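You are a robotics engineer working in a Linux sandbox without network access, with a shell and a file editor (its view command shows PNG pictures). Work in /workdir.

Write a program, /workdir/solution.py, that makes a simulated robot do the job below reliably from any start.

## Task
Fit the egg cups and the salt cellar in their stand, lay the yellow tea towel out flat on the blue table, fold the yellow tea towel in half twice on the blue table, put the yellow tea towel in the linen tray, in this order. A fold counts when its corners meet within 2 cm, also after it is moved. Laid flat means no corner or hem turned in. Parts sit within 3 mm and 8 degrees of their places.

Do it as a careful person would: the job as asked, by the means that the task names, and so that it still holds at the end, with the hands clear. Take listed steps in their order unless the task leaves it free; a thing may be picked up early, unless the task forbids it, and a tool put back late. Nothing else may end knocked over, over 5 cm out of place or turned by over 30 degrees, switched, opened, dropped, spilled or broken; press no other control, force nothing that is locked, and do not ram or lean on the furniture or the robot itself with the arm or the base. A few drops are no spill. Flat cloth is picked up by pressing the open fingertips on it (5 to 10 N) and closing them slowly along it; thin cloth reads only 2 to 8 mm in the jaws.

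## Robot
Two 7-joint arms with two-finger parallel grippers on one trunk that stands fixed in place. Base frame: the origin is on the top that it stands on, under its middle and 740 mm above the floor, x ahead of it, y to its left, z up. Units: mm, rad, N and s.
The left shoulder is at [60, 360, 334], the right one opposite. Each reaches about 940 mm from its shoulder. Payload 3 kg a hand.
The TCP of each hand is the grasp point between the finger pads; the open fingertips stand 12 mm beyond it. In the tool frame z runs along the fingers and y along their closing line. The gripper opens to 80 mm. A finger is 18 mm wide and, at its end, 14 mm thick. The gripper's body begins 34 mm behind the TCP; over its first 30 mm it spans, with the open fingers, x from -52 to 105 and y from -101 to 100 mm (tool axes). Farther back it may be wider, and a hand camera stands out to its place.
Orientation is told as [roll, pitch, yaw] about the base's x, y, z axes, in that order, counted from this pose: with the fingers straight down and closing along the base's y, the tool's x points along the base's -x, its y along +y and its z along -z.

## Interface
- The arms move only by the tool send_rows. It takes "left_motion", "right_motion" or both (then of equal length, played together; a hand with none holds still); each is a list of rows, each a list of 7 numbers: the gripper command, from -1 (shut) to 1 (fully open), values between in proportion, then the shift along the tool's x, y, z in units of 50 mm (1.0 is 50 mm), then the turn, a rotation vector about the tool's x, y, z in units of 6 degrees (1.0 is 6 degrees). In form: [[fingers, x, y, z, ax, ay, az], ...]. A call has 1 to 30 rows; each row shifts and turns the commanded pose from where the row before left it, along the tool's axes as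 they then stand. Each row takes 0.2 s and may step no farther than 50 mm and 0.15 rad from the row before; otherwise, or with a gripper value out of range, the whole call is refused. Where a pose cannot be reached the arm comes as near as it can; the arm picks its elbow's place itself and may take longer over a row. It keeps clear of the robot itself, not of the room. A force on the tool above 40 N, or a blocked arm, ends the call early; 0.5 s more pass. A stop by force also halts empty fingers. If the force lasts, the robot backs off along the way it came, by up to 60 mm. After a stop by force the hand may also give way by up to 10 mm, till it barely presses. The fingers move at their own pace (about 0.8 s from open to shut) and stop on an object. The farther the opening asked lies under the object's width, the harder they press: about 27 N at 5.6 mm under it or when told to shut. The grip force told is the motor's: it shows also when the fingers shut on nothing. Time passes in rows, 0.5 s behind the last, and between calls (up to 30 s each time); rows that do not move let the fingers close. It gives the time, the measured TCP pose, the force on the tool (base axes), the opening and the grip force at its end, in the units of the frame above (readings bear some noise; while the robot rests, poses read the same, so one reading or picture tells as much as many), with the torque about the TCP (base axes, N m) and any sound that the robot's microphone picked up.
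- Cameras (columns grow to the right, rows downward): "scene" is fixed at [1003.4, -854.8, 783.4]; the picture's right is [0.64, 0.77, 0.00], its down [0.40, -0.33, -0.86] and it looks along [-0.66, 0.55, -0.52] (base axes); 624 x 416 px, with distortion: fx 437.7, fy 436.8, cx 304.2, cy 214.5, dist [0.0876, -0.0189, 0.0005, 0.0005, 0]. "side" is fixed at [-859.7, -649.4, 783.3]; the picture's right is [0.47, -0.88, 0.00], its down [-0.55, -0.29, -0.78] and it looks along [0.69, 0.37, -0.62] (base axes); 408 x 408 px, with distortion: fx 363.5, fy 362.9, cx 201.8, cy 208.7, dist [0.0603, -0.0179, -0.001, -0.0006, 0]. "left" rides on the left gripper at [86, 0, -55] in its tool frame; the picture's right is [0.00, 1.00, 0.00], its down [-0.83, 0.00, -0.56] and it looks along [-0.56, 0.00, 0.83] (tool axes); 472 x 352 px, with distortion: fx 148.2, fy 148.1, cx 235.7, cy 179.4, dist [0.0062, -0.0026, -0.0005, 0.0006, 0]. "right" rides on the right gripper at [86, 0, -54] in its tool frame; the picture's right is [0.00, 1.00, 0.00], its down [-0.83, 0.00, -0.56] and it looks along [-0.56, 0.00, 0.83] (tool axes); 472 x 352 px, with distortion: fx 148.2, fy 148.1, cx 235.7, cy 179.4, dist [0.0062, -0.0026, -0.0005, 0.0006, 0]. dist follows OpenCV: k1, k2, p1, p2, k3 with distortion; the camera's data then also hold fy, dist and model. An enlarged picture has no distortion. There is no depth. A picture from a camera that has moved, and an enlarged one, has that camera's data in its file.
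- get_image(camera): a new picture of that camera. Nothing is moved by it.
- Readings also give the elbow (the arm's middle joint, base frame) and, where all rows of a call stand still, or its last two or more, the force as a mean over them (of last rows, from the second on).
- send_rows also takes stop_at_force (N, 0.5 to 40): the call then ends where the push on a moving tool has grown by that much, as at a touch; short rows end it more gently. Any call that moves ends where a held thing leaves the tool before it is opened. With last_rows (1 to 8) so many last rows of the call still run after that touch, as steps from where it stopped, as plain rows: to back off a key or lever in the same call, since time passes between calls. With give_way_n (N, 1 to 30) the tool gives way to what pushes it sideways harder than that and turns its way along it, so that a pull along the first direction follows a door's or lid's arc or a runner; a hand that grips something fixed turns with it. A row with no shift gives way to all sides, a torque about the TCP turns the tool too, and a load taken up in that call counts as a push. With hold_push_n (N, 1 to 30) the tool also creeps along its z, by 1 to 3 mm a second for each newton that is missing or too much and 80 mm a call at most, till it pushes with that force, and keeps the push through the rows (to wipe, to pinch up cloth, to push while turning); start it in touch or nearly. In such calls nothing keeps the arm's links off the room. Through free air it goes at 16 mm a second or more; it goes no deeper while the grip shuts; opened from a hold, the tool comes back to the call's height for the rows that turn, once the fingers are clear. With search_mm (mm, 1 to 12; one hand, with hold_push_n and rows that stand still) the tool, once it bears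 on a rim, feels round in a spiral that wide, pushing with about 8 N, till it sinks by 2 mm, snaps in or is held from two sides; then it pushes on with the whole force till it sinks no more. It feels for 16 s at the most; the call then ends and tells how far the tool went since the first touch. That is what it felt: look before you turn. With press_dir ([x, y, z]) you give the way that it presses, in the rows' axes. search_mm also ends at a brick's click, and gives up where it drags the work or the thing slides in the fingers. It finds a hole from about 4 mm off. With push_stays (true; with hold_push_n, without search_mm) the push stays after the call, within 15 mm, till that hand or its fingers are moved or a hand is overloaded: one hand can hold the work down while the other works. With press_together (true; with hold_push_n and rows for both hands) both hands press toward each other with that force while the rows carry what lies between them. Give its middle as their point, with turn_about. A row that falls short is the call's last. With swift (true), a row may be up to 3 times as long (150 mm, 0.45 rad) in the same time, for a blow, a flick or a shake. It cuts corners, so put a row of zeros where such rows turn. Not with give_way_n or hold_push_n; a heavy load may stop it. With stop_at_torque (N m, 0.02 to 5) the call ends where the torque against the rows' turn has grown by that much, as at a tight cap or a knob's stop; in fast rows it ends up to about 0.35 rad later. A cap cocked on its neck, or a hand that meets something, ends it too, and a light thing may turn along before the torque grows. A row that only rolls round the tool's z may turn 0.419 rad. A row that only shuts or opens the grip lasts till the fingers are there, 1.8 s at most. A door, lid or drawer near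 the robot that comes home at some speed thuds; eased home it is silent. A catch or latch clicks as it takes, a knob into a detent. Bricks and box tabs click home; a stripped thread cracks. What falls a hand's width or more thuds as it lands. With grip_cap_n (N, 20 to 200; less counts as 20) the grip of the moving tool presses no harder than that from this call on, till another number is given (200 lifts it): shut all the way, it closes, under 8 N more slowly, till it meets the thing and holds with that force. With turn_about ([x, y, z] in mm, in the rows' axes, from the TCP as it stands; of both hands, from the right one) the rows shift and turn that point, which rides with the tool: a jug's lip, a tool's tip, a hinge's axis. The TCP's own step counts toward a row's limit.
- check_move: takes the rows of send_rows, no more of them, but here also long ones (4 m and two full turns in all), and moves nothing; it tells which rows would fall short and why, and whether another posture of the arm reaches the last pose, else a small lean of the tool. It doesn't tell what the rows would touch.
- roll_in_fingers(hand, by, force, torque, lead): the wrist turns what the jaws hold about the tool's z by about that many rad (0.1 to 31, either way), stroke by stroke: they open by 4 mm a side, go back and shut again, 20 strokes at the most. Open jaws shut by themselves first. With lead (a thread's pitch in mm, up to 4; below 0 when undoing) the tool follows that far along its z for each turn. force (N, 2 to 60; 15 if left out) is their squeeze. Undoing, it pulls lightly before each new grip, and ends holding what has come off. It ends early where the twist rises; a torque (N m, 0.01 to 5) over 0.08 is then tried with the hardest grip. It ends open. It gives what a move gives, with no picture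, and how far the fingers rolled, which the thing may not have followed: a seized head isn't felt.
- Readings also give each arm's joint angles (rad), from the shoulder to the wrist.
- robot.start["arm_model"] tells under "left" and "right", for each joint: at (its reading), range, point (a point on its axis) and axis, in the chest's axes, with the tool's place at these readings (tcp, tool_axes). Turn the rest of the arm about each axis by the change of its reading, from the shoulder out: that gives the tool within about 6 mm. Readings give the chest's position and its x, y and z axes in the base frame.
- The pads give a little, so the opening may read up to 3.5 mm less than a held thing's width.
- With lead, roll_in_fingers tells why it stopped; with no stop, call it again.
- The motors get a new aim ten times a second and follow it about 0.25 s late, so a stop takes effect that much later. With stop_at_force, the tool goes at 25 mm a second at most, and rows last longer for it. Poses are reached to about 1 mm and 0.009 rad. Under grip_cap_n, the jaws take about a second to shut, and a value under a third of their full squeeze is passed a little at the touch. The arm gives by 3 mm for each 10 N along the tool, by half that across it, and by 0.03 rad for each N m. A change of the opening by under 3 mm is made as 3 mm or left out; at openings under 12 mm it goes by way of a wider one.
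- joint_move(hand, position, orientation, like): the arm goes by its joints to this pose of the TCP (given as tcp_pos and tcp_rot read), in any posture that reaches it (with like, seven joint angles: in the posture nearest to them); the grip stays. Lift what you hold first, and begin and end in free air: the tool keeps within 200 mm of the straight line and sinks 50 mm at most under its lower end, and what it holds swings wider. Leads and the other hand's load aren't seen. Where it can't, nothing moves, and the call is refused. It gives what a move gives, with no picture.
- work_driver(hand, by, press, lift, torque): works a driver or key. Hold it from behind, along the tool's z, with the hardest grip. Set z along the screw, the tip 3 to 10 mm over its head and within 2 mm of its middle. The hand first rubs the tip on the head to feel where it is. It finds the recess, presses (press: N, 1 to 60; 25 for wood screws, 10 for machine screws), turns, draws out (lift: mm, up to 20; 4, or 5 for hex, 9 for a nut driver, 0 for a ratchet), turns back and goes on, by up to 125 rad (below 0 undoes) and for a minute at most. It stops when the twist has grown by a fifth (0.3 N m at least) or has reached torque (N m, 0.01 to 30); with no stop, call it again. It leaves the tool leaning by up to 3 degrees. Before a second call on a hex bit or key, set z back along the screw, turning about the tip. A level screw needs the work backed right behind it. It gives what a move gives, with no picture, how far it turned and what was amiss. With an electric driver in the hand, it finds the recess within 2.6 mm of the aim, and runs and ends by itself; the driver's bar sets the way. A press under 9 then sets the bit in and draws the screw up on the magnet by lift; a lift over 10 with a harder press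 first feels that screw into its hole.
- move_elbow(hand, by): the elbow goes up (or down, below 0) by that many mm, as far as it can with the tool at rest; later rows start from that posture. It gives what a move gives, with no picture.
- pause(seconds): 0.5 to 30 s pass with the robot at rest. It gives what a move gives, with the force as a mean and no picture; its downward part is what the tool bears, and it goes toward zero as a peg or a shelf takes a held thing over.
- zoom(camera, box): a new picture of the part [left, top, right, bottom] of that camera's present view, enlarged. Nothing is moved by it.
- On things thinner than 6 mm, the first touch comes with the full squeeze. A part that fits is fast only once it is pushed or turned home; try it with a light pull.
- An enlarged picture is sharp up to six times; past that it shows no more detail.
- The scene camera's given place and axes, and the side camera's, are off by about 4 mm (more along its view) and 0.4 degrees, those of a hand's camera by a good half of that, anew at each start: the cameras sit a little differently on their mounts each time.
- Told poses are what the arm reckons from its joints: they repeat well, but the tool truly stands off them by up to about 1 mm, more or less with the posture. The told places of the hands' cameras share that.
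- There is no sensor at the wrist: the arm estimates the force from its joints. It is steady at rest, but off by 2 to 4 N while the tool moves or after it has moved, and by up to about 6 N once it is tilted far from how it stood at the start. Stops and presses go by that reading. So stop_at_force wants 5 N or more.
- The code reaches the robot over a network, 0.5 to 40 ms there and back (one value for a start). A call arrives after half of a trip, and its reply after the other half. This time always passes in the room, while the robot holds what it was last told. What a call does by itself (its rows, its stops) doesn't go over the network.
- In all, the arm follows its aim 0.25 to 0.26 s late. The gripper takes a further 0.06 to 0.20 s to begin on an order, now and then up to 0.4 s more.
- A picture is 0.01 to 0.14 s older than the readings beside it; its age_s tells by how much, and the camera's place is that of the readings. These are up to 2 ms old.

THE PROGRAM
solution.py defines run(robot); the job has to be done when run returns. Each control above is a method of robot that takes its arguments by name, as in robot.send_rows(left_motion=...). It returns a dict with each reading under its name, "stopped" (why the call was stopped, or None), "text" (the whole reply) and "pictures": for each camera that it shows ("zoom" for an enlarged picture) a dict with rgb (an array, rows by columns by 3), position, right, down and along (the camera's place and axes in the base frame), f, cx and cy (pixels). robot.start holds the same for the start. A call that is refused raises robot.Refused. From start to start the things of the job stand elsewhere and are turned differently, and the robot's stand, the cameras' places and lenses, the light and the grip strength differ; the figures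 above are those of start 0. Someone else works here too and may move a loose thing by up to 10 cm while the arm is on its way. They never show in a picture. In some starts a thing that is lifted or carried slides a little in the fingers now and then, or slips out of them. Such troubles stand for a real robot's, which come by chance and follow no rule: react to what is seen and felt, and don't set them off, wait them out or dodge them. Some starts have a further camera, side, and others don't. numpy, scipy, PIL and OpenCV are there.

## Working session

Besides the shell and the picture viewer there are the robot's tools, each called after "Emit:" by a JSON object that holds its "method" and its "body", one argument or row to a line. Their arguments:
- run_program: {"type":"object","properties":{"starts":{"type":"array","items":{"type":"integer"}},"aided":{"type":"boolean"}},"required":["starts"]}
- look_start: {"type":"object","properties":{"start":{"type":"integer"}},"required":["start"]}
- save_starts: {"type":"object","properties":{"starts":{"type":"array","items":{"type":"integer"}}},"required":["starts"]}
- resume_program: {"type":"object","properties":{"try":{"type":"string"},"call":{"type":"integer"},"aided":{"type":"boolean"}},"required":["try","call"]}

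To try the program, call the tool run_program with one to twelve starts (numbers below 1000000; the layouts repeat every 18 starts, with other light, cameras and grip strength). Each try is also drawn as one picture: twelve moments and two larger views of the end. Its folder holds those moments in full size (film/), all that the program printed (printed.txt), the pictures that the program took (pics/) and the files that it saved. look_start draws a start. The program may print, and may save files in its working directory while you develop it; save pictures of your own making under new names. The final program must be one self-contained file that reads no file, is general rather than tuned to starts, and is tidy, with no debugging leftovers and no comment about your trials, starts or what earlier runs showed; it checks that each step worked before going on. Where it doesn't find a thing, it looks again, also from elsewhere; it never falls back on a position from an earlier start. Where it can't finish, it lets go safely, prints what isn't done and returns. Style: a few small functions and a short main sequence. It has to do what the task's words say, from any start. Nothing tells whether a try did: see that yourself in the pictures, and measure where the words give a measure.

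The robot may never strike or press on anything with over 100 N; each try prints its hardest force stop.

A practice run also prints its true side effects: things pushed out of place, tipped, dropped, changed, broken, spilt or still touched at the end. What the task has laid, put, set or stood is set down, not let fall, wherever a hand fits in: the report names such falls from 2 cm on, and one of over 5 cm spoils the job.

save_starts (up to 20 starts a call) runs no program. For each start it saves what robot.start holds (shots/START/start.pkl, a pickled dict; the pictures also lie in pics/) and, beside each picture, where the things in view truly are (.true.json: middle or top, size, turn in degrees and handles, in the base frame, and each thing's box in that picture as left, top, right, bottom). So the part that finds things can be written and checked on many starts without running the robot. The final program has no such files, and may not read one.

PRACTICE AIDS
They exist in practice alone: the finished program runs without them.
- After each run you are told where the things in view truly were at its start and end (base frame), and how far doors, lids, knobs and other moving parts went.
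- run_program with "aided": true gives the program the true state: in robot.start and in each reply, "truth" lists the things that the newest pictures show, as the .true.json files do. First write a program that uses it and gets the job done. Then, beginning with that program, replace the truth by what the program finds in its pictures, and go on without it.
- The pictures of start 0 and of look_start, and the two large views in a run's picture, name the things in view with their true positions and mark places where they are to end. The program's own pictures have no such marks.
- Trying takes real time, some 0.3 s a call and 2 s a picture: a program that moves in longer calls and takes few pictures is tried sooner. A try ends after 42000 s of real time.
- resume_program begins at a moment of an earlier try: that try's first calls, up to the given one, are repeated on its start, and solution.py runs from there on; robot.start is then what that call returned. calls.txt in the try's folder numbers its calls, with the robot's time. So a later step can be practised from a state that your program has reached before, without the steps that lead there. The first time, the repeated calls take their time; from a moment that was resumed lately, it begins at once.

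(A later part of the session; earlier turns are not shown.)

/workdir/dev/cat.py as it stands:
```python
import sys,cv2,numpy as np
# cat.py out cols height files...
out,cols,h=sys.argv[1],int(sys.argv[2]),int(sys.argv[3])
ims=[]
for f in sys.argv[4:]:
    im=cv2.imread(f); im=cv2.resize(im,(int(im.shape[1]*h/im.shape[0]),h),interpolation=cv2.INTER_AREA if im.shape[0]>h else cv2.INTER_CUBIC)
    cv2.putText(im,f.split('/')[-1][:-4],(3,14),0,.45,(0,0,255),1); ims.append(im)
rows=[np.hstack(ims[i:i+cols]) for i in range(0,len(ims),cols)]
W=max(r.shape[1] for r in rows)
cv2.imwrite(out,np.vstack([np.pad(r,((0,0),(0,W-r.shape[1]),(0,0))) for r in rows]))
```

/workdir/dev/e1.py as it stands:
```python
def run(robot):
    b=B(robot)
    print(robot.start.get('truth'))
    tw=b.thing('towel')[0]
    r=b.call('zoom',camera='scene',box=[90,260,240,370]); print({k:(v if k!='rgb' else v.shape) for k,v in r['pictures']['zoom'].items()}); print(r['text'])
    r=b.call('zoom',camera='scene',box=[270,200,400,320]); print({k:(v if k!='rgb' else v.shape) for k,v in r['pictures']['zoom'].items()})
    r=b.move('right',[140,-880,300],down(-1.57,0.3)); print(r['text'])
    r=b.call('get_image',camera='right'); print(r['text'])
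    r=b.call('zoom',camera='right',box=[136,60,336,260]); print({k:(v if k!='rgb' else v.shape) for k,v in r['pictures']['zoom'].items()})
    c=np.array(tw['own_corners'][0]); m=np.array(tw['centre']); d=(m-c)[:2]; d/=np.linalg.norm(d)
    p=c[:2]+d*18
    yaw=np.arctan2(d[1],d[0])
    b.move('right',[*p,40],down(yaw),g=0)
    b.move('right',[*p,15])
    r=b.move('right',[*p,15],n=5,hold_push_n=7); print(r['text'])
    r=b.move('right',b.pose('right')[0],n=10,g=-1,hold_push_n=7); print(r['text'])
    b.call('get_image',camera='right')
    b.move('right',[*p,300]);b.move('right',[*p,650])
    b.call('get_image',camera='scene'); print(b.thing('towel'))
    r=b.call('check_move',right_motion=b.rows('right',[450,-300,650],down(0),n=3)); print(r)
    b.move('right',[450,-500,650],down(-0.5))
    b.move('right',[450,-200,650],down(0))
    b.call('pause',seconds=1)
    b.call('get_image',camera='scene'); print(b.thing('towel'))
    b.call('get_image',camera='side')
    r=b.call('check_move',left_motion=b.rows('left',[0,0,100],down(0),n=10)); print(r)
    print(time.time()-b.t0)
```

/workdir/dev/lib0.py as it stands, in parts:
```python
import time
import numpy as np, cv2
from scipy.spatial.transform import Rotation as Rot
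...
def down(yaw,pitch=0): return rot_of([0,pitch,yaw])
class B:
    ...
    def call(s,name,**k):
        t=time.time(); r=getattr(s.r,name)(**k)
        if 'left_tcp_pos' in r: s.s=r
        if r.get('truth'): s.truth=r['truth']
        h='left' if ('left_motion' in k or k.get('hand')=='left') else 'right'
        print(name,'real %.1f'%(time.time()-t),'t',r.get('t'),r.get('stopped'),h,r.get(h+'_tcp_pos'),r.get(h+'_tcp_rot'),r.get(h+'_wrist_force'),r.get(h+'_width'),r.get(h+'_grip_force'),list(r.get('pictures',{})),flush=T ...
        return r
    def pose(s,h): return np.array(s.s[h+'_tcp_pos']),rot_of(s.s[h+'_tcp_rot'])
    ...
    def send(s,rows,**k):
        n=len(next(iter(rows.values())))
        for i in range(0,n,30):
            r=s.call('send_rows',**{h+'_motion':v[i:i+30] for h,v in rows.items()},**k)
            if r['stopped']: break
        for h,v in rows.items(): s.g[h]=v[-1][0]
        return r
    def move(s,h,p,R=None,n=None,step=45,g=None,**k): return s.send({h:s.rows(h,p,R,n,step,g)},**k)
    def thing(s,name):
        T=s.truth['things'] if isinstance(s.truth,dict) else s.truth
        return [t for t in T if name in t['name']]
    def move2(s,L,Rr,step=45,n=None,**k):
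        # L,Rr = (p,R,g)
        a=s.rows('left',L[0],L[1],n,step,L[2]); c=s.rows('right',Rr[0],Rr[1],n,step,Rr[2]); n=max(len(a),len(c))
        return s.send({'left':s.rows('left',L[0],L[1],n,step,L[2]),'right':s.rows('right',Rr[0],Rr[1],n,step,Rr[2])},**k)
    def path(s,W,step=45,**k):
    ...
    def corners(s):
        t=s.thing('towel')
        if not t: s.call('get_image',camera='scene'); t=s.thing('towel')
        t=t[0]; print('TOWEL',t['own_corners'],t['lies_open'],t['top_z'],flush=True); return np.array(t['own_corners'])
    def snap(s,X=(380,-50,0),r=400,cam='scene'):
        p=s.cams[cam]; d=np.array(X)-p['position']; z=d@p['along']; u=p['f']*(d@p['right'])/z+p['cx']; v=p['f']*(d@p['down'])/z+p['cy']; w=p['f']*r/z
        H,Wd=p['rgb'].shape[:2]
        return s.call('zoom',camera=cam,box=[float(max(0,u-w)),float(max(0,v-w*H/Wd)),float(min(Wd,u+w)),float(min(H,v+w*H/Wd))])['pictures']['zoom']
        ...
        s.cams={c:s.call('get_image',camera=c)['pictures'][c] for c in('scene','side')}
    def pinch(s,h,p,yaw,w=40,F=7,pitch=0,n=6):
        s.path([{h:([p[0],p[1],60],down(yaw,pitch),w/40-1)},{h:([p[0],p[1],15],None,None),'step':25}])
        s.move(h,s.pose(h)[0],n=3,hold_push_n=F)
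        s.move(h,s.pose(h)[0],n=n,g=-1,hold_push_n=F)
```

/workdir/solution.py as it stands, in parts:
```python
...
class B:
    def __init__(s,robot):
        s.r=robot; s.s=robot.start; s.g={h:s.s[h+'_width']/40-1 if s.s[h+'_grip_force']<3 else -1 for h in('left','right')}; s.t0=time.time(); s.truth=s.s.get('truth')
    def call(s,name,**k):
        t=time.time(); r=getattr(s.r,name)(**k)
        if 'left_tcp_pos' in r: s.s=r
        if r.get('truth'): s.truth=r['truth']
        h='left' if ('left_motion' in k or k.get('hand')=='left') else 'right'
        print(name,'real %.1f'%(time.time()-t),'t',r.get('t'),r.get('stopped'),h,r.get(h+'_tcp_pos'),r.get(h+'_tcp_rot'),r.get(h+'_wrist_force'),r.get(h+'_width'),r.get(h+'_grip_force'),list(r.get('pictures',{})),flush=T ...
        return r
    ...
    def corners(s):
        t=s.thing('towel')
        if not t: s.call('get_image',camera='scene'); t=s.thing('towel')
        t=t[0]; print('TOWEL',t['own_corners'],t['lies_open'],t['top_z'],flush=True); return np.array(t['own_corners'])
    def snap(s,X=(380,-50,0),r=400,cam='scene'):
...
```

```bash
cd /workdir; for r in $(ls -d runs/* | tail -4); do echo $r; cut -c1-200 $r/printed.txt; done; python3 dev/cat.py dev/v.png 4 280 $(for r in $(ls -d runs/* | tail -4); do ls $r/pics/*zoom.png; done)
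```

```text
runs/004_start11
WALL 1798816428.0046983 /workdir/runs/004_start11
send_rows real 6.6 t 4.5 None right [228.3, -871.1, 15.0] [-0.002, -0.002, -2.37] [-1.9, 0.3, 1.2] 40.0 0.0 []
send_rows real 30.1 t 11.1 None right [228.4, -872.5, 14.3] [0.009, -0.002, -2.372] [0.6, 0.7, 7.0] 3.0 6.2 []
zoom real 1.4 t None None right None None None None None ['zoom']
send_rows real 8.9 t 12.6 None right [227.5, -870.4, 196.1] [0.003, 0.005, -2.372] [-1.1, 1.3, -1.9] 3.0 5.9 []
TOWEL [[242.0, -856.0, 193.0], [202.0, -940.0, 1.0], [42.0, -948.0, 33.0], [136.0, -1113.0, 3.0]] 0.26 211.0
WALL 1798816474.964703
runs/004_start16
WALL 1798816427.8654072 /workdir/runs/004_start16
send_rows real 6.3 t 4.1 None right [215.7, -804.9, 15.3] [0.0, -0.002, -2.15] [-1.3, -0.1, 4.1] 40.0 0.0 []
send_rows real 3.1 t 4.8 None right [215.1, -804.9, 14.7] [0.005, -0.003, -2.15] [-0.9, -0.1, 7.7] 40.0 0.1 []
send_rows real 6.3 t 6.4 None right [215.3, -804.7, 14.7] [0.0, -0.004, -2.15] [0.0, -0.2, 7.1] 2.3 32.0 []
zoom real 1.6 t None None right None None None None None ['zoom']
send_rows real 9.4 t 7.9 None right [213.6, -804.4, 197.8] [-0.003, 0.0, -2.15] [0.4, -0.2, 0.7] 2.3 32.5 []
TOWEL [[223.0, -789.0, 198.0], [202.0, -881.0, 1.0], [104.0, -942.0, 55.0], [217.0, -1034.0, 1.0]] 0.25 203.0
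WALL 1798816454.6241772
runs/004_start4
WALL 1798816426.7780895 /workdir/runs/004_start4
send_rows real 7.2 t 4.3 None right [220.0, -820.9, 15.3] [0.002, 0.002, -2.33] [-2.2, 0.3, -1.1] 40.1 0.1 []
send_rows real 10.2 t 6.5 None right [221.1, -822.4, 14.4] [0.007, 0.0, -2.33] [-1.4, -0.2, 7.1] 2.6 30.2 []
zoom real 1.6 t None None right None None None None None ['zoom']
send_rows real 9.7 t 8.0 None right [220.4, -819.8, 197.4] [0.0, 0.003, -2.33] [-2.3, -1.1, 0.7] 2.6 30.2 []
TOWEL [[235.0, -804.0, 182.0], [194.0, -866.0, 1.0], [95.0, -930.0, 16.0], [207.0, -1033.0, 1.0]] 0.24 221.0
WALL 1798816455.4257634
runs/004_start6
WALL 1798816427.6954727 /workdir/runs/004_start6
send_rows real 7.1 t 4.5 None right [249.4, -922.2, 15.6] [0.002, 0.002, -2.215] [-0.8, -0.1, 2.2] 40.0 0.7 []
send_rows real 20.0 t 8.4 None right [250.2, -922.5, 14.9] [0.007, -0.004, -2.215] [-0.8, 1.6, 8.5] 2.6 37.8 []
zoom real 1.2 t None None right None None None None None ['zoom']
send_rows real 9.3 t 9.9 None right [248.9, -922.5, 196.2] [0.004, 0.0, -2.216] [-0.3, 1.1, 0.3] 2.6 37.3 []
TOWEL [[260.0, -908.0, 197.0], [250.0, -995.0, 1.0], [124.0, -1019.0, 34.0], [277.0, -1143.0, 8.0]] 0.24 202.0
WALL 1798816465.255455
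```

```bash
cd /workdir && python3 - <<'E'
s=open('dev/lib0.py').read()
s=s.replace("import time\n","import time, os, builtins\ndef print(*a,**k):\n    k.pop('flush',0)\n    with open('log.txt','a') as f: builtins.print(*a,file=f,**k)\nSTART=int(os.getcwd().split('start')[-1]); VAR=START//18\n",1)
i=s.index("    def pinch(")
s=s[:i]+'''    def pinch(s,h,p,yaw,w=40,pitch=0,z=12.5):
        s.path([{h:([p[0],p[1],60],down(yaw,pitch),w/40-1)},{h:([p[0],p[1],z+6],None,None),'step':45},{h:([p[0],p[1],z],None,None),'n':1}])
        s.send({h:[[-1,0,0,0,0,0,0]]*2})
    def let_go(s,h,w=40):
        s.send({h:[[w/40-1,0,0,0,0,0,0]]})
'''
open('dev/lib0.py','w').write(s)
E
cat > dev/e4.py <<'E'
def run(robot):
    b=B(robot); b.cams=robot.start['pictures']
    tw=b.thing('towel')[0]
    c=np.array(tw['own_corners'][0]); m=np.array(tw['centre']); d=(m-c)[:2]; d/=np.linalg.norm(d)
    p=c[:2]+d*20
    yaw=np.arctan2(d[1],d[0])
    b.path([{'right':([*p,200],down(yaw),0),'left':([450,420,300],down(0),0)}])
    b.pinch('right',p,yaw)
    W=[{'right':([*p,680],None,None)},{'right':([480,-480,680],down(-1.0),None)},{'right':([480,-150,660],down(0.5),None)}]
    if VAR%2==0:   # over the table edge
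        W+=[{'right':([640,-20,640],down(0.5),None)},{'right':([660,0,480],None,None)},{'right':([520,-80,450],None,None),'step':35},{'right':([230,-200,330],None,None),'step':35}]
    else:
        W+=[{'right':([430,100,620],down(1.0),None)},{'right':([430,100,600],None,None),'n':6},{'right':([430,-30,545],down(1.57),None),'step':30},{'right':([400,-300,330],None,None),'step':35}]
    b.path(W)
    b.snap((400,-50,100)); c=b.corners()
    d=(b.pose('right')[0]-c[2])[:2]; d/=np.linalg.norm(d); p=c[2,:2]+22*d; yaw=np.arctan2(d[1],d[0])
    if yaw>0: yaw-=2*np.pi
    b.move('left',[*p,200],down(-1.3))
    b.call('get_image',camera='left')
    b.pinch('left',p,yaw)
    b.call('get_image',camera='left')
    x0=250 if VAR%4<2 else 600; sg=1 if VAR%4<2 else -1
    b.path([{'left':([450,100,330],down(-1.57),None),'right':([430,-260,330],down(1.57),None)},{'left':([x0,210,330],None,None),'right':([x0,-290,330],None,None)}])
    b.move2(([x0,250,330],None,None),([x0,-330,330],None,None),step=10,stop_at_force=5)
    L,R=b.pose('left')[0][1]-4,b.pose('right')[0][1]+4
    print('span',L-R+8)
    b.snap((400,-50,200)); c=b.corners()
    w=lambda dx,z,st:{'left':([x0+sg*dx,L,z],None,None),'right':([x0+sg*dx,R,z],None,None),'step':st}
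    b.path([w(0,275,30),w(70,235,30),w(260,60,30),w(290,40,30)])
    b.snap((400,-50,0)); c=b.corners(); b.snap((400,-50,0),cam='side')
E
cat dev/lib0.py dev/e4.py > solution.py
```

```text
(no output)
```

Emit:
{"method": "run_program", "body": {
  "starts": [2,20,38,56],
  "aided": true
}}

```text
start 2: the program crashed; ended at 35 s after 14 calls; force stops 0; side effects: drying towel is still touched; picture: runs/005_start2/film.png
truly, at the start (base frame, mm): egg cup stand middle [474.0, -502.0, 8.0], turned 95.0 degrees; banded egg cup middle [326.0, -532.0, 26.0], turned 41.0 degrees; banded egg cup middle [531.0, -319.0, 26.0], turned 13.0 degrees; banded egg cup middle [199.0, -373.0, 26.0], turned -37.0 degrees; banded egg cup middle [390.0, -382.0, 26.0], turned -21.0 degrees; blue salt cellar middle [168.0, -447.0, 35.0], turned 1.0 degrees; yellow tea towel middle [144.0, -906.0, 22.0], its own corners [[250.0, -788.0, 1.0], [199.0, -888.0, 1.0], [-10.0, -908.0, 1.0], [239.0, -1020.0, 1.0]], 25% lying open; blue table top [210.0, -100.0, 0.0], turned -90.0 degrees; linen tray inside top [361.0, 365.0, 5.0], turned -89.0 degrees; plastic plant pot middle [-85.0, -910.0, 60.0], turned -90.0 degrees; succulent middle [-85.0, -570.0, 53.0], turned 160.0 degrees
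truly, at the end (base frame, mm): egg cup stand middle [474.0, -502.0, 8.0], turned 95.0 degrees; banded egg cup middle [326.0, -532.0, 26.0], turned 41.0 degrees; banded egg cup middle [531.0, -319.0, 26.0], turned 13.0 degrees; banded egg cup middle [199.0, -373.0, 26.0], turned -37.0 degrees; banded egg cup middle [390.0, -382.0, 26.0], turned -21.0 degrees; blue salt cellar middle [168.0, -447.0, 35.0], turned 1.0 degrees; yellow tea towel middle [327.0, -242.0, 90.0], its own corners [[249.0, -342.0, 330.0], [215.0, -347.0, 19.0], [419.0, -43.0, 1.0], [488.0, -215.0, 1.0]], 22% lying open; blue table top [210.0, -100.0, 0.0], turned -90.0 degrees; linen tray inside top [361.0, 365.0, 5.0], turned -89.0 degrees; linen tray middle [361.0, 365.0, 15.0], turned 91.0 degrees
Traceback (most recent call last):
  File "solution.py", line 101, in run
    b.path([w(0,275,30),w(70,235,30),w(260,60,30),w(290,40,30)])
    ~~~~~~^^^^^^^^^^^^^^^^^^^^^^^^^^^^^^^^^^^^^^^^^^^^^^^^^^^^^^
  File "solution.py", line 50, in path
    cur={h:s.pose(h) for h in W[0]}; out={h:[] for h in W[0]}
           ~~~~~~^^^
  File "solution.py", line 23, in pose
    def pose(s,h): return np.array(s.s[h+'_tcp_pos']),rot_of(s.s[h+'_tcp_rot'])
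                                   ~~~^^^^^^^^^^^^^^
KeyError: 'step_tcp_pos'

start 20: the program crashed; ended at 36 s after 15 calls; force stops 0; side effects: drying towel is still touched; picture: runs/005_start20/film.png
truly, at the start (base frame, mm): egg cup stand middle [474.0, -502.0, 8.0], turned 95.0 degrees; banded egg cup middle [326.0, -532.0, 26.0], turned 41.0 degrees; banded egg cup middle [531.0, -319.0, 26.0], turned 13.0 degrees; banded egg cup middle [199.0, -373.0, 26.0], turned -37.0 degrees; banded egg cup middle [390.0, -382.0, 26.0], turned -21.0 degrees; blue salt cellar middle [168.0, -447.0, 35.0], turned 1.0 degrees; yellow tea towel middle [144.0, -906.0, 22.0], its own corners [[250.0, -788.0, 1.0], [199.0, -888.0, 1.0], [-10.0, -908.0, 1.0], [239.0, -1020.0, 1.0]], 25% lying open; blue table top [210.0, -100.0, 0.0], turned -90.0 degrees; linen tray inside top [361.0, 365.0, 5.0], turned -89.0 degrees; plastic plant pot middle [-85.0, -910.0, 60.0], turned -90.0 degrees; succulent middle [-85.0, -570.0, 53.0], turned 160.0 degrees
truly, at the end (base frame, mm): egg cup stand middle [474.0, -502.0, 8.0], turned 95.0 degrees; banded egg cup middle [326.0, -532.0, 26.0], turned 41.0 degrees; banded egg cup middle [531.0, -319.0, 26.0], turned 13.0 degrees; banded egg cup middle [199.0, -373.0, 26.0], turned -37.0 degrees; banded egg cup middle [390.0, -382.0, 26.0], turned -21.0 degrees; blue salt cellar middle [168.0, -447.0, 35.0], turned 1.0 degrees; yellow tea towel middle [254.0, -206.0, 83.0], its own corners [[250.0, -311.0, 331.0], [264.0, -353.0, 28.0], [275.0, 36.0, 2.0], [337.0, -140.0, 1.0]], 19% lying open; blue table top [210.0, -100.0, 0.0], turned -90.0 degrees; linen tray inside top [361.0, 365.0, 5.0], turned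 -89.0 degrees; linen tray middle [361.0, 365.0, 15.0], turned 91.0 degrees
Traceback (most recent call last):
  File "solution.py", line 101, in run
    b.path([w(0,275,30),w(70,235,30),w(260,60,30),w(290,40,30)])
    ~~~~~~^^^^^^^^^^^^^^^^^^^^^^^^^^^^^^^^^^^^^^^^^^^^^^^^^^^^^^
  File "solution.py", line 50, in path
    cur={h:s.pose(h) for h in W[0]}; out={h:[] for h in W[0]}
           ~~~~~~^^^
  File "solution.py", line 23, in pose
    def pose(s,h): return np.array(s.s[h+'_tcp_pos']),rot_of(s.s[h+'_tcp_rot'])
                                   ~~~^^^^^^^^^^^^^^
KeyError: 'step_tcp_pos'

start 38: the program crashed; ended at 30 s after 14 calls; force stops 0; side effects: drying towel is still touched; picture: runs/005_start38/film.png
truly, at the start (base frame, mm): egg cup stand middle [474.0, -502.0, 8.0], turned 95.0 degrees; banded egg cup middle [326.0, -532.0, 26.0], turned 41.0 degrees; banded egg cup middle [531.0, -319.0, 26.0], turned 13.0 degrees; banded egg cup middle [199.0, -373.0, 26.0], turned -37.0 degrees; banded egg cup middle [390.0, -382.0, 26.0], turned -21.0 degrees; blue salt cellar middle [168.0, -447.0, 35.0], turned 1.0 degrees; yellow tea towel middle [144.0, -906.0, 22.0], its own corners [[250.0, -788.0, 1.0], [199.0, -888.0, 1.0], [-10.0, -908.0, 1.0], [239.0, -1020.0, 1.0]], 25% lying open; blue table top [210.0, -100.0, 0.0], turned -90.0 degrees; linen tray inside top [361.0, 365.0, 5.0], turned -89.0 degrees; plastic plant pot middle [-85.0, -910.0, 60.0], turned -90.0 degrees; succulent middle [-85.0, -570.0, 53.0], turned 160.0 degrees
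truly, at the end (base frame, mm): egg cup stand middle [474.0, -502.0, 8.0], turned 95.0 degrees; banded egg cup middle [326.0, -532.0, 26.0], turned 41.0 degrees; banded egg cup middle [531.0, -319.0, 26.0], turned 13.0 degrees; banded egg cup middle [199.0, -373.0, 26.0], turned -37.0 degrees; banded egg cup middle [390.0, -382.0, 26.0], turned -21.0 degrees; blue salt cellar middle [168.0, -447.0, 35.0], turned 1.0 degrees; yellow tea towel middle [544.0, -231.0, 95.0], its own corners [[600.0, -341.0, 331.0], [532.0, -244.0, 42.0], [539.0, -41.0, 1.0], [550.0, -224.0, 1.0]], 18% lying open; blue table top [210.0, -100.0, 0.0], turned -90.0 degrees; linen tray inside top [361.0, 365.0, 5.0], turned -89.0 degrees; linen tray middle [361.0, 365.0, 15.0], turned 91.0 degrees
Traceback (most recent call last):
  File "solution.py", line 101, in run
    b.path([w(0,275,30),w(70,235,30),w(260,60,30),w(290,40,30)])
    ~~~~~~^^^^^^^^^^^^^^^^^^^^^^^^^^^^^^^^^^^^^^^^^^^^^^^^^^^^^^
  File "solution.py", line 50, in path
    cur={h:s.pose(h) for h in W[0]}; out={h:[] for h in W[0]}
           ~~~~~~^^^
  File "solution.py", line 23, in pose
    def pose(s,h): return np.array(s.s[h+'_tcp_pos']),rot_of(s.s[h+'_tcp_rot'])
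                                   ~~~^^^^^^^^^^^^^^
KeyError: 'step_tcp_pos'

start 56: the program crashed; ended at 39 s after 15 calls; force stops 0; side effects: drying towel is still touched; picture: runs/005_start56/film.png
truly, at the start (base frame, mm): egg cup stand middle [474.0, -502.0, 8.0], turned 95.0 degrees; banded egg cup middle [326.0, -532.0, 26.0], turned 41.0 degrees; banded egg cup middle [531.0, -319.0, 26.0], turned 13.0 degrees; banded egg cup middle [199.0, -373.0, 26.0], turned -37.0 degrees; banded egg cup middle [390.0, -382.0, 26.0], turned -21.0 degrees; blue salt cellar middle [168.0, -447.0, 35.0], turned 1.0 degrees; yellow tea towel middle [144.0, -906.0, 22.0], its own corners [[250.0, -788.0, 1.0], [199.0, -888.0, 1.0], [-10.0, -908.0, 1.0], [239.0, -1020.0, 1.0]], 25% lying open; blue table top [210.0, -100.0, 0.0], turned -90.0 degrees; linen tray inside top [361.0, 365.0, 5.0], turned -89.0 degrees; plastic plant pot middle [-85.0, -910.0, 60.0], turned -90.0 degrees; succulent middle [-85.0, -570.0, 53.0], turned 160.0 degrees
truly, at the end (base frame, mm): egg cup stand middle [474.0, -502.0, 8.0], turned 95.0 degrees; banded egg cup middle [326.0, -532.0, 26.0], turned 41.0 degrees; banded egg cup middle [531.0, -319.0, 26.0], turned 13.0 degrees; banded egg cup middle [199.0, -373.0, 26.0], turned -37.0 degrees; banded egg cup middle [390.0, -382.0, 26.0], turned -21.0 degrees; blue salt cellar middle [168.0, -447.0, 35.0], turned 1.0 degrees; yellow tea towel middle [595.0, -20.0, 265.0], its own corners [[600.0, -330.0, 331.0], [592.0, -159.0, 65.0], [585.0, 288.0, 239.0], [597.0, 94.0, 164.0]], 14% lying open; blue table top [210.0, -100.0, 0.0], turned -90.0 degrees; linen tray inside top [361.0, 365.0, 5.0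], turned -89.0 degrees; linen tray middle [361.0, 365.0, 15.0], turned 91.0 degrees
Traceback (most recent call last):
  File "solution.py", line 101, in run
    b.path([w(0,275,30),w(70,235,30),w(260,60,30),w(290,40,30)])
    ~~~~~~^^^^^^^^^^^^^^^^^^^^^^^^^^^^^^^^^^^^^^^^^^^^^^^^^^^^^^
  File "solution.py", line 50, in path
    cur={h:s.pose(h) for h in W[0]}; out={h:[] for h in W[0]}
           ~~~~~~^^^
  File "solution.py", line 23, in pose
    def pose(s,h): return np.array(s.s[h+'_tcp_pos']),rot_of(s.s[h+'_tcp_rot'])
                                   ~~~^^^^^^^^^^^^^^
KeyError: 'step_tcp_pos'
```

```bash
cd /workdir; R=$(ls -dt runs/* | head -4 | sort -t t -k3 -n); for r in $R; do echo $r; grep -v '^zoom\|^get_im' $r/log.txt | cut -c1-190 | grep 'TOWEL\|span\|stopped\|short'; tail -5 $r/log.txt | grep send; done; python3 dev/cat.py dev/v.png 5 230 $(for r in $R; do ls $r/pics/*zoom.png | head -1;  ls $r/pics/*left.png | tail -2 | head -1; ls $r/pics/*zoom.png | tail -3; done)
```

```text
runs/005_start2
TOWEL [[559.0, -88.0, 648.0], [583.0, 1.0, 348.0], [613.0, -107.0, 76.0], [654.0, -46.0, 204.0]] 0.07 654.0
span 579.3
TOWEL [[249.0, -342.0, 330.0], [215.0, -347.0, 19.0], [419.0, -43.0, 1.0], [488.0, -215.0, 1.0]] 0.22 335.0
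send_rows real 57.1 t 32.6 None left [249.3, 209.6, 328.2] [0.009, -0.002, -1.572] [1.1, -0.8, 0.9] 0.0 20.2 []
send_rows real 14.0 t 34.7 None left [250.8, 250.3, 331.2] [0.005, 0.0, -1.574] [-0.1, -1.8, -0.5] 0.0 20.7 []
runs/005_start20
TOWEL [[396.0, -311.0, 331.0], [372.0, -310.0, 19.0], [435.0, -41.0, 1.0], [469.0, -61.0, 2.0]] 0.15 333.0
send_rows real 6.2 t 36.4 stopped in row 2 (left hand): the held thing left the tool; the commanded pose is now the measured one left [249.0, 219.5, 329.4] [-0.003, 0.005, -1.566] [0.7, 1.3,
span 519.5
TOWEL [[250.0, -311.0, 331.0], [264.0, -359.0, 29.0], [275.0, 36.0, 2.0], [337.0, -140.0, 1.0]] 0.19 334.0
send_rows real 30.9 t 35.5 None left [248.3, 207.7, 328.3] [0.002, -0.002, -1.568] [0.4, -7.8, 0.2] 2.1 6.2 []
send_rows real 6.2 t 36.4 stopped in row 2 (left hand): the held thing left the tool; the commanded pose is now the measured one left [249.0, 219.5, 329.4] [-0.003, 0.005, -1.566] [0.7, 1.3, 1.0] 0.5 0.0 []
runs/005_start38
TOWEL [[557.0, -86.0, 652.0], [596.0, -58.0, 351.0], [566.0, -64.0, 81.0], [618.0, -130.0, 210.0]] 0.08 658.0
span 580.0
TOWEL [[600.0, -341.0, 331.0], [532.0, -244.0, 42.0], [539.0, -41.0, 1.0], [550.0, -224.0, 1.0]] 0.18 335.0
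send_rows real 36.7 t 27.4 None left [599.8, 211.1, 328.9] [0.0, -0.004, -1.569] [-0.6, -1.2, -0.2] 0.0 31.1 []
send_rows real 16.3 t 29.5 None left [599.8, 250.2, 330.7] [0.002, -0.004, -1.569] [0.7, 0.9, 1.2] 0.0 32.3 []
runs/005_start56
TOWEL [[397.0, -311.0, 331.0], [383.0, -356.0, 44.0], [464.0, -27.0, 1.0], [376.0, -94.0, 24.0]] 0.22 336.0
send_rows real 14.3 t 38.9 stopped in row 5 (right hand): the force on the tool changed by as much as was asked; the commanded pose now lies on the row's line, as far along as the tool got l
span 557.5
TOWEL [[600.0, -330.0, 331.0], [591.0, -159.0, 66.0], [584.0, 287.0, 239.0], [595.0, 94.0, 164.0]] 0.14 344.0
send_rows real 35.1 t 36.7 None left [600.5, 207.7, 328.5] [-0.002, 0.009, -1.571] [0.1, 0.8, -1.6] 2.5 17.2 []
send_rows real 14.3 t 38.9 stopped in row 5 (right hand): the force on the tool changed by as much as was asked; the commanded pose now lies on the row's line, as far along as the tool got left [599.7, 238.4, 330.0] [-0.002, 0.009, -1.569] [-0.9, -2.9, -1.4] 2.5 17.6 []
```

View /workdir/dev/v.png

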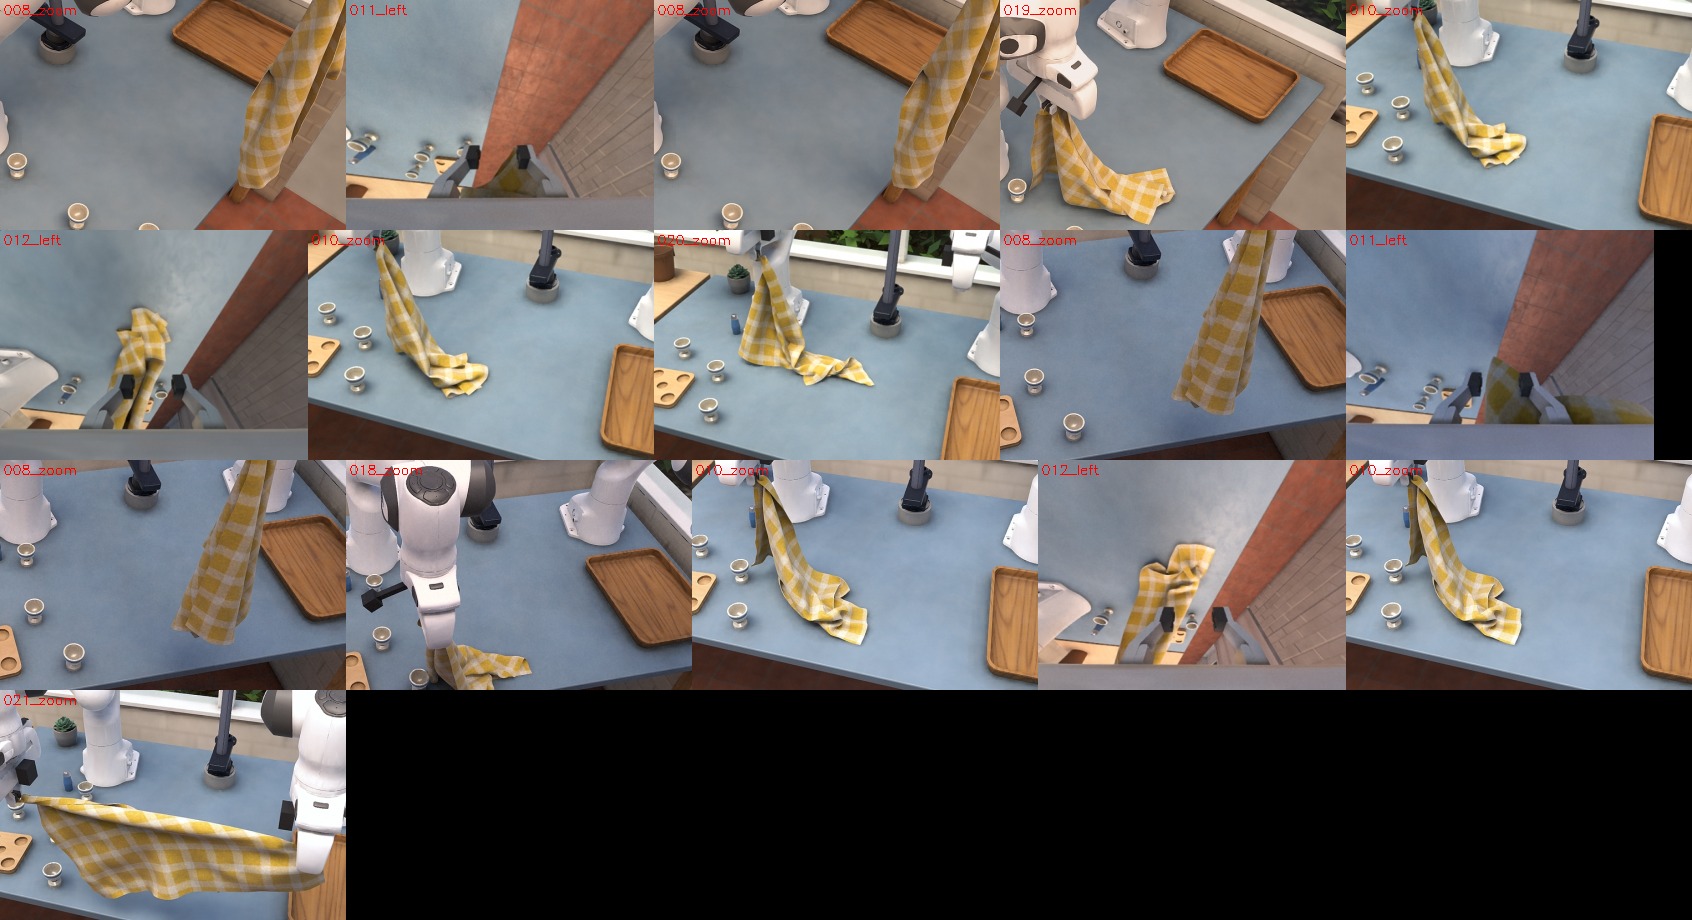

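```bash
mkdir -p /workdir/dev/parts && cd /workdir/dev && cat > parts/a_motion.py <<'E'
import itertools

import cv2
import numpy as np
from scipy import ndimage, optimize
from scipy.spatial.transform import Rotation

HANDS = ("left", "right")
OTHER = {"left": "right", "right": "left"}
SHOULDER = {"left": np.array([60.0, 360.0, 334.0]), "right": np.array([60.0, -360.0, 334.0])}
SIDE = {"left": 1.0, "right": -1.0}
DOWN = np.diag([-1.0, 1.0, -1.0])
UP = np.array([0.0, 0.0, 1.0])


class Trouble(Exception):
    """A step did not work."""


# ---------------------------------------------------------------- geometry

def unit(v):
    v = np.asarray(v, float)
    return v / np.maximum(np.linalg.norm(v, axis=-1, keepdims=True), 1e-9)


def length(v):
    return np.linalg.norm(v, axis=-1)


def heading(angle):
    return np.stack([np.cos(angle), np.sin(angle)], -1)


def angle_of(v):
    return np.arctan2(v[..., 1], v[..., 0])


def across(v):
    """The vector turned a quarter turn to the left."""
    return np.stack([-v[..., 1], v[..., 0]], -1)


def wrap(angle, near=0.0, period=2 * np.pi):
    return (angle - near + period / 2) % period + near - period / 2


def pose(xy, z, yaw, lean=(0.0, 0.0)):
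    """A hand's pose: the TCP, the heading of its camera, and the way its fingers lean (rad)."""
    return np.array([xy[0], xy[1], z, yaw, lean[0], lean[1]], float)


def shifted(p, dx=0.0, dy=0.0, dz=0.0):
    return p + np.array([dx, dy, dz, 0.0, 0.0, 0.0])


def axes_of(p):
    """The tool's axes, as columns, of one pose or of several."""
    p = np.asarray(p, float)
    zero = np.zeros_like(p[..., 0])
    lean = Rotation.from_rotvec(np.stack([p[..., 5], -p[..., 4], zero], -1))
    return (lean * Rotation.from_rotvec(np.stack([zero, zero, p[..., 3]], -1))).as_matrix() @ DOWN


def bearing(hand, xy):
    """The direction of a point as seen from an arm's foot."""
    return wrap(angle_of(np.asarray(xy)[..., :2] - SHOULDER[hand][:2]), -0.6 * SIDE[hand])


def wrist_yaw(hand, xy, yaw):
    """The yaw, give or take whole turns, that lies within the wrist's range at that point."""
    return wrap(yaw, bearing(hand, xy) - 0.785 * SIDE[hand])


# ---------------------------------------------------------------- the robot

class Rig:
    """The robot, with the poses and openings that its hands were last told."""

    def __init__(self, robot):
        self.robot = robot
        self.state = robot.start
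        self.aim = {h: self.measured(h, bearing(h, self.state[h + "_tcp_pos"]) - 0.785 * SIDE[h]) for h in HANDS}
        self.opening = {h: 0.0 if self.holds(h) else self.width(h) for h in HANDS}

    def call(self, name, **arguments):
        reply = getattr(self.robot, name)(**arguments)
        if "left_tcp_pos" in reply:
            self.state = reply
        return reply

    def measured(self, hand, near=None):
        axes = Rotation.from_euler("xyz", self.state[hand + "_tcp_rot"]).as_matrix() @ DOWN
        lean = unit(axes[:2, 2]) * np.arctan2(length(axes[:2, 2]), -axes[2, 2])
        twist = axes_of(pose((0, 0), 0, 0, lean)).T @ axes
        yaw = wrap(np.arctan2(twist[0, 1], twist[0, 0]), self.aim[hand][3] if near is None else near)
        return np.array([*self.state[hand + "_tcp_pos"], yaw, *lean])

    def width(self, hand):
        return self.state[hand + "_width"]

    def force(self, hand):
        return np.array(self.state[hand + "_wrist_force"])

    def holds(self, hand):
        return self.width(hand) > 0.7 and self.state[hand + "_grip_force"] > 4

    def rows(self, paths, step, turn):
        """Rows that take the hands through their poses in step with each other."""
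        rows = {h: [] for h in paths}
        last = {h: self.aim[h] for h in paths}
        for goals in zip(*paths.values()):
            legs = {h: g - last[h] for h, g in zip(paths, goals)}
            count = max(max(length(d[:3]) / step, length(d[3:]) / turn) for d in legs.values())
            count = max(1, int(np.ceil(count - 1e-6)))
            for h, d in legs.items():
                poses = last[h] + np.linspace(0, 1, count + 1)[:, None] * d
                axes = axes_of(poses)
                back = axes[:-1].transpose(0, 2, 1)
                shifts = (back @ np.diff(poses[:, :3], axis=0)[..., None])[..., 0] / 50
                turns = Rotation.from_matrix(back @ axes[1:]).as_rotvec() / np.radians(6)
                rows[h] += np.c_[np.full(count, self.opening[h] / 40 - 1), shifts, turns].tolist()
                last[h] = poses[-1]
        return rows

    def move(self, paths, step=48.0, **options):
        """Takes each hand through its list of poses. Tells why it stopped early, else None."""
        rows = self.rows(paths, step, 0.14)
        for first in range(0, len(next(iter(rows.values()))), 30):
            reply = self.call("send_rows", **{h + "_motion": r[first:first + 30] for h, r in rows.items()}, **options)
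            why = reply["stopped"] or next((key for key in reply if "short" in key), None)
            if why:
                self.aim.update({h: self.measured(h) for h in paths})
                return why
            self.aim.update({h: self.measured(h, self.aim[h][3] - sum(r[6] for r in rows[h][first:first + 30]) * np.radians(6))
                             for h in paths})
        self.aim.update({h: np.array(path[-1], float) for h, path in paths.items()})
        return None

    def go(self, paths, step=48.0, **options):
        why = self.move(paths, step, **options)
        if why:
            raise Trouble(why)

    def can(self, paths):
        rows = self.rows(paths, 400.0, 1.2)
        try:
            return "short" not in self.call("check_move", **{h + "_motion": r for h, r in rows.items()})["text"]
        except self.robot.Refused:
            return False

    def grip(self, hands, opening, rows=1, **options):
        self.opening.update({h: opening for h in hands})
        self.call("send_rows", **{h + "_motion": [[opening / 40 - 1, 0, 0, 0, 0, 0, 0]] * rows for h in hands}, **options)
E
cat > devlib.py <<'E'

# ======================= development only
import os, time, builtins, traceback, pickle
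np.set_printoptions(precision=1, suppress=True, linewidth=200)
def log(*a):
    with open('log.txt', 'a') as f: builtins.print(*a, file=f)
try: START = int(os.getcwd().split('start')[-1])
except Exception: START = 0
VAR = START // 18
class Dev:
    truth = {}; n = 0; t0 = time.time()
def note_truth(r):
    for t in r.get('truth') or []:
        Dev.truth.setdefault(t['name'], [])
    for name in {t['name'] for t in r.get('truth') or []}:
        Dev.truth[name] = [t for t in r['truth'] if t['name'] == name]
_call = Rig.call
def dev_call(self, name, **k):
    t = time.time(); r = _call(self, name, **k); note_truth(r); Dev.n += 1
    if name == 'check_move':
        if 'short' in r['text']: log('#%d' % Dev.n, 'check', r['text'][:260].replace('\n', ' | '))
    elif 'left_tcp_pos' in r:
        hs = [h for h in HANDS if h + '_motion' in k or k.get('hand') == h] or list(HANDS)
        log('#%d' % Dev.n, name[:9], 'r%.0f' % (time.time() - t), 't', r['t'], *['%s %s F%s w%s/%s' % (h[0], np.r_[self.measured(h)[:3], np.degrees(self.measured(h)[3:])], r[h + '_wrist_force'], r[h + '_width'], r[h + '_grip_force']) for h in hs],
            (r['stopped'] or '')[:90], *[(a, r[a]) for a in r if 'short' in a or 'sound' in a or 'heard' in a])
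    return r
Rig.call = dev_call
def true_corners(rig, tag=''):
    if not Dev.truth.get('yellow tea towel'): return None
    t = Dev.truth['yellow tea towel'][0]
    log('TOWEL', tag, np.array(t['own_corners']).astype(int).tolist(), t['lies_open'], t['top_z'], {k: v for k, v in t.items() if k not in ('name', 'centre', 'corners', 'own_corners', 'lies_open', 'top_z', 'box')})
    return np.array(t['own_corners'])
def snap(rig, tag, X=(400, -50, 0), r=400, cam='scene'):
    if not hasattr(Dev, 'cams'): Dev.cams = {}
    if cam not in Dev.cams: Dev.cams[cam] = rig.call('get_image', camera=cam)['pictures'][cam]
    p = Dev.cams[cam]; d = np.array(X) - p['position']; z = d @ p['along']; u = p['f'] * (d @ p['right']) / z + p['cx']; v = p['f'] * (d @ p['down']) / z + p['cy']; w = p['f'] * r / z
    H, W = p['rgb'].shape[:2]
    q = rig.call('zoom', camera=cam, box=[float(max(0, u - w)), float(max(0, v - w * H / W)), float(min(W, u + w)), float(min(H, v + w * H / W))])['pictures']['zoom']
    keep(tag, q['rgb']); true_corners(rig, tag); return q
def keep(tag, rgb):
    Dev.k = getattr(Dev, 'k', 0) + 1
    cv2.imwrite('s%02d_%s.png' % (Dev.k, tag), np.ascontiguousarray(rgb[:, :, ::-1]))
def guarded(f):
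    def run(robot):
        note_truth(robot.start)
        try: f(robot)
        except Exception as e:
            log(traceback.format_exc()); builtins.print('EXC', repr(e)[:200])
        log('REAL', int(time.time() - Dev.t0))
    return run
E
cat > build.sh <<'E'
#!/bin/bash
cd /workdir/dev; cat parts/*.py devlib.py "$@" > ../solution.py; python3 -m py_compile ../solution.py; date
E
chmod +x build.sh
cat > e5.py <<'E'
import re
@guarded
def run(robot):
    rig=Rig(robot)
    def q(h,path):
        rows=rig.rows({h:path},400.,1.2)
        try: return robot.check_move(**{h+'_motion':rows[h]})['text']
        except robot.Refused as e: return 'refused '+str(e)
    def short(t):
        if 'short' not in t: return 'ok' if 'refused' not in t else t
        m=re.search(r'row (\d+): (.*?); short by ([\d.]+) mm and ([\d.]+) rad(.*)',t)
        return '%s|%s|%s'%(m.group(2)[-14:],m.group(3),m.group(4)) if m else t
    rig.go({'right':[pose((350,-600),350,-0.7)],'left':[pose((420,100),300,-0.6)]})
    if VAR==0:
        snap(rig,'mast',(0,0,80),200); snap(rig,'mast',(0,0,80),200,'side'); snap(rig,'hand',(420,100,420),250); snap(rig,'hand',(420,100,420),250,'side')
        rig.go({'left':[pose((300,0),200,-3.1)]}); keep('l',rig.call('get_image',camera='left')['pictures']['left']['rgb'])
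        rig.go({'left':[pose((420,100),300,-0.6)]})
        # nearest radius to the mast, for directions, heights and the side that faces it
        for z in (14,45,120,300):
          for a in (0,45,90,-45):
            out=[]
            for rel in (180,90,0):
                d=heading(np.radians(a)); res=None
                for r in range(170,40,-15):
                    yaw=wrist_yaw('left',d*r,np.radians(a+rel))
                    if rel==90 and abs(yaw-bearing('left',d*r)+.785)>1.6: yaw=wrist_yaw('left',d*r,yaw+np.pi)
                    t=q('left',[pose(d*250,200,yaw),pose(d*r,z+80,yaw),pose(d*r,z,yaw)])
                    if 'short' in t: res=(r,short(t)); break
                out.append(res)
            log('mast z',z,'dir',a,out)
    if VAR==1:
        # own foot
        for z in (14,300):
          for lean in (0,.25,.5,.75):
            out=[]
            for rel in (0,-90,-180):
                a=-0.6; d=heading(a); res=None
                for r in range(300,80,-20):
                    P=SHOULDER['left'][:2]+d*r; yaw=a+np.radians(rel)
                    t=q('left',[pose(SHOULDER['left'][:2]+d*400,200,yaw,-d*lean),pose(P,z+80,yaw,-d*lean),pose(P,z,yaw,-d*lean)])
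                    if 'short' in t: res=(r,short(t)); break
                out.append(res)
            log('own z',z,'lean',lean,out)
    if VAR==2:
        # the other arm's foot
        for az in (-0.9,0.0):
          rig.go({'right':[pose(SHOULDER['right'][:2]+450*heading(az),450,az)]}) if az==0 else rig.go({'right':[pose(SHOULDER['right'][:2]+450*heading(-1.5),350,-1.5)]})
          for a in (50,80):
           for lean in (0,.25,.5):
            out=[]
            for rel in (180,90):
                d=heading(np.radians(a)); res=None
                for r in range(220,70,-15):
                    P=SHOULDER['right'][:2]+d*r; yaw=wrist_yaw('left',P,np.radians(a+rel))
                    if rel==90 and abs(yaw-bearing('left',P)+.785)>1.6: yaw=wrist_yaw('left',P,yaw+np.pi)
                    t=q('left',[pose(P+(150,100),150,yaw,-d*lean),pose(P,90,yaw,-d*lean),pose(P,45,yaw,-d*lean)])
                    if 'short' in t: res=(r,short(t)); break
                out.append(res)
            log('other az',az,'dir',a,'lean',lean,out)
    if VAR==3:
        for tip in ((380,-60),(330,0),(430,50)):
          for hd in (-60,-90,-120,-150):
            out=[]
            for lean in (1.2,1.57):
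              for roll in (0,-180):
                d=heading(np.radians(hd)); yaw=np.radians(hd+roll)
                out.append(short(q('left',[pose(np.array(tip)-d*150,300,yaw),pose(np.array(tip)-d*150,200,yaw,d*lean),pose(tip,200,yaw,d*lean)])))
            log('air',tip,hd,out)
        # left arm behind the mast
        for P in ((43,-106),(66,-198),(-112,-57),(-103,-71),(-108,-133),(-79,-190),(12,-182),(9,-153),(34,-93),(84,71),(101,13),(59,126)):
          P=np.array(P,float)
          for h in HANDS:
            out=[]
            for lean in (0,.3,.6):
              o=''
              for k in range(8):
                yaw=wrist_yaw(h,P,k*np.pi/4); d=unit(P-SHOULDER[h][:2]) if h=='right' else unit(P); l=-d*lean
                t=q(h,[pose(SHOULDER[h][:2]+400*heading(-SIDE[h]*.9),300,wrist_yaw(h,P,yaw),l),pose(P,130,yaw,l),pose(P,45,yaw,l)])
                o+='.' if 'short' not in t else 'p' if 'another posture' in t or 'other posture' in t else 'x'
              out.append(o)
            log('cup',P,h,out,t[-150:] if P[0]==43 else '')
E
./build.sh e5.py
```

```text
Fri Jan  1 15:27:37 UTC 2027
```

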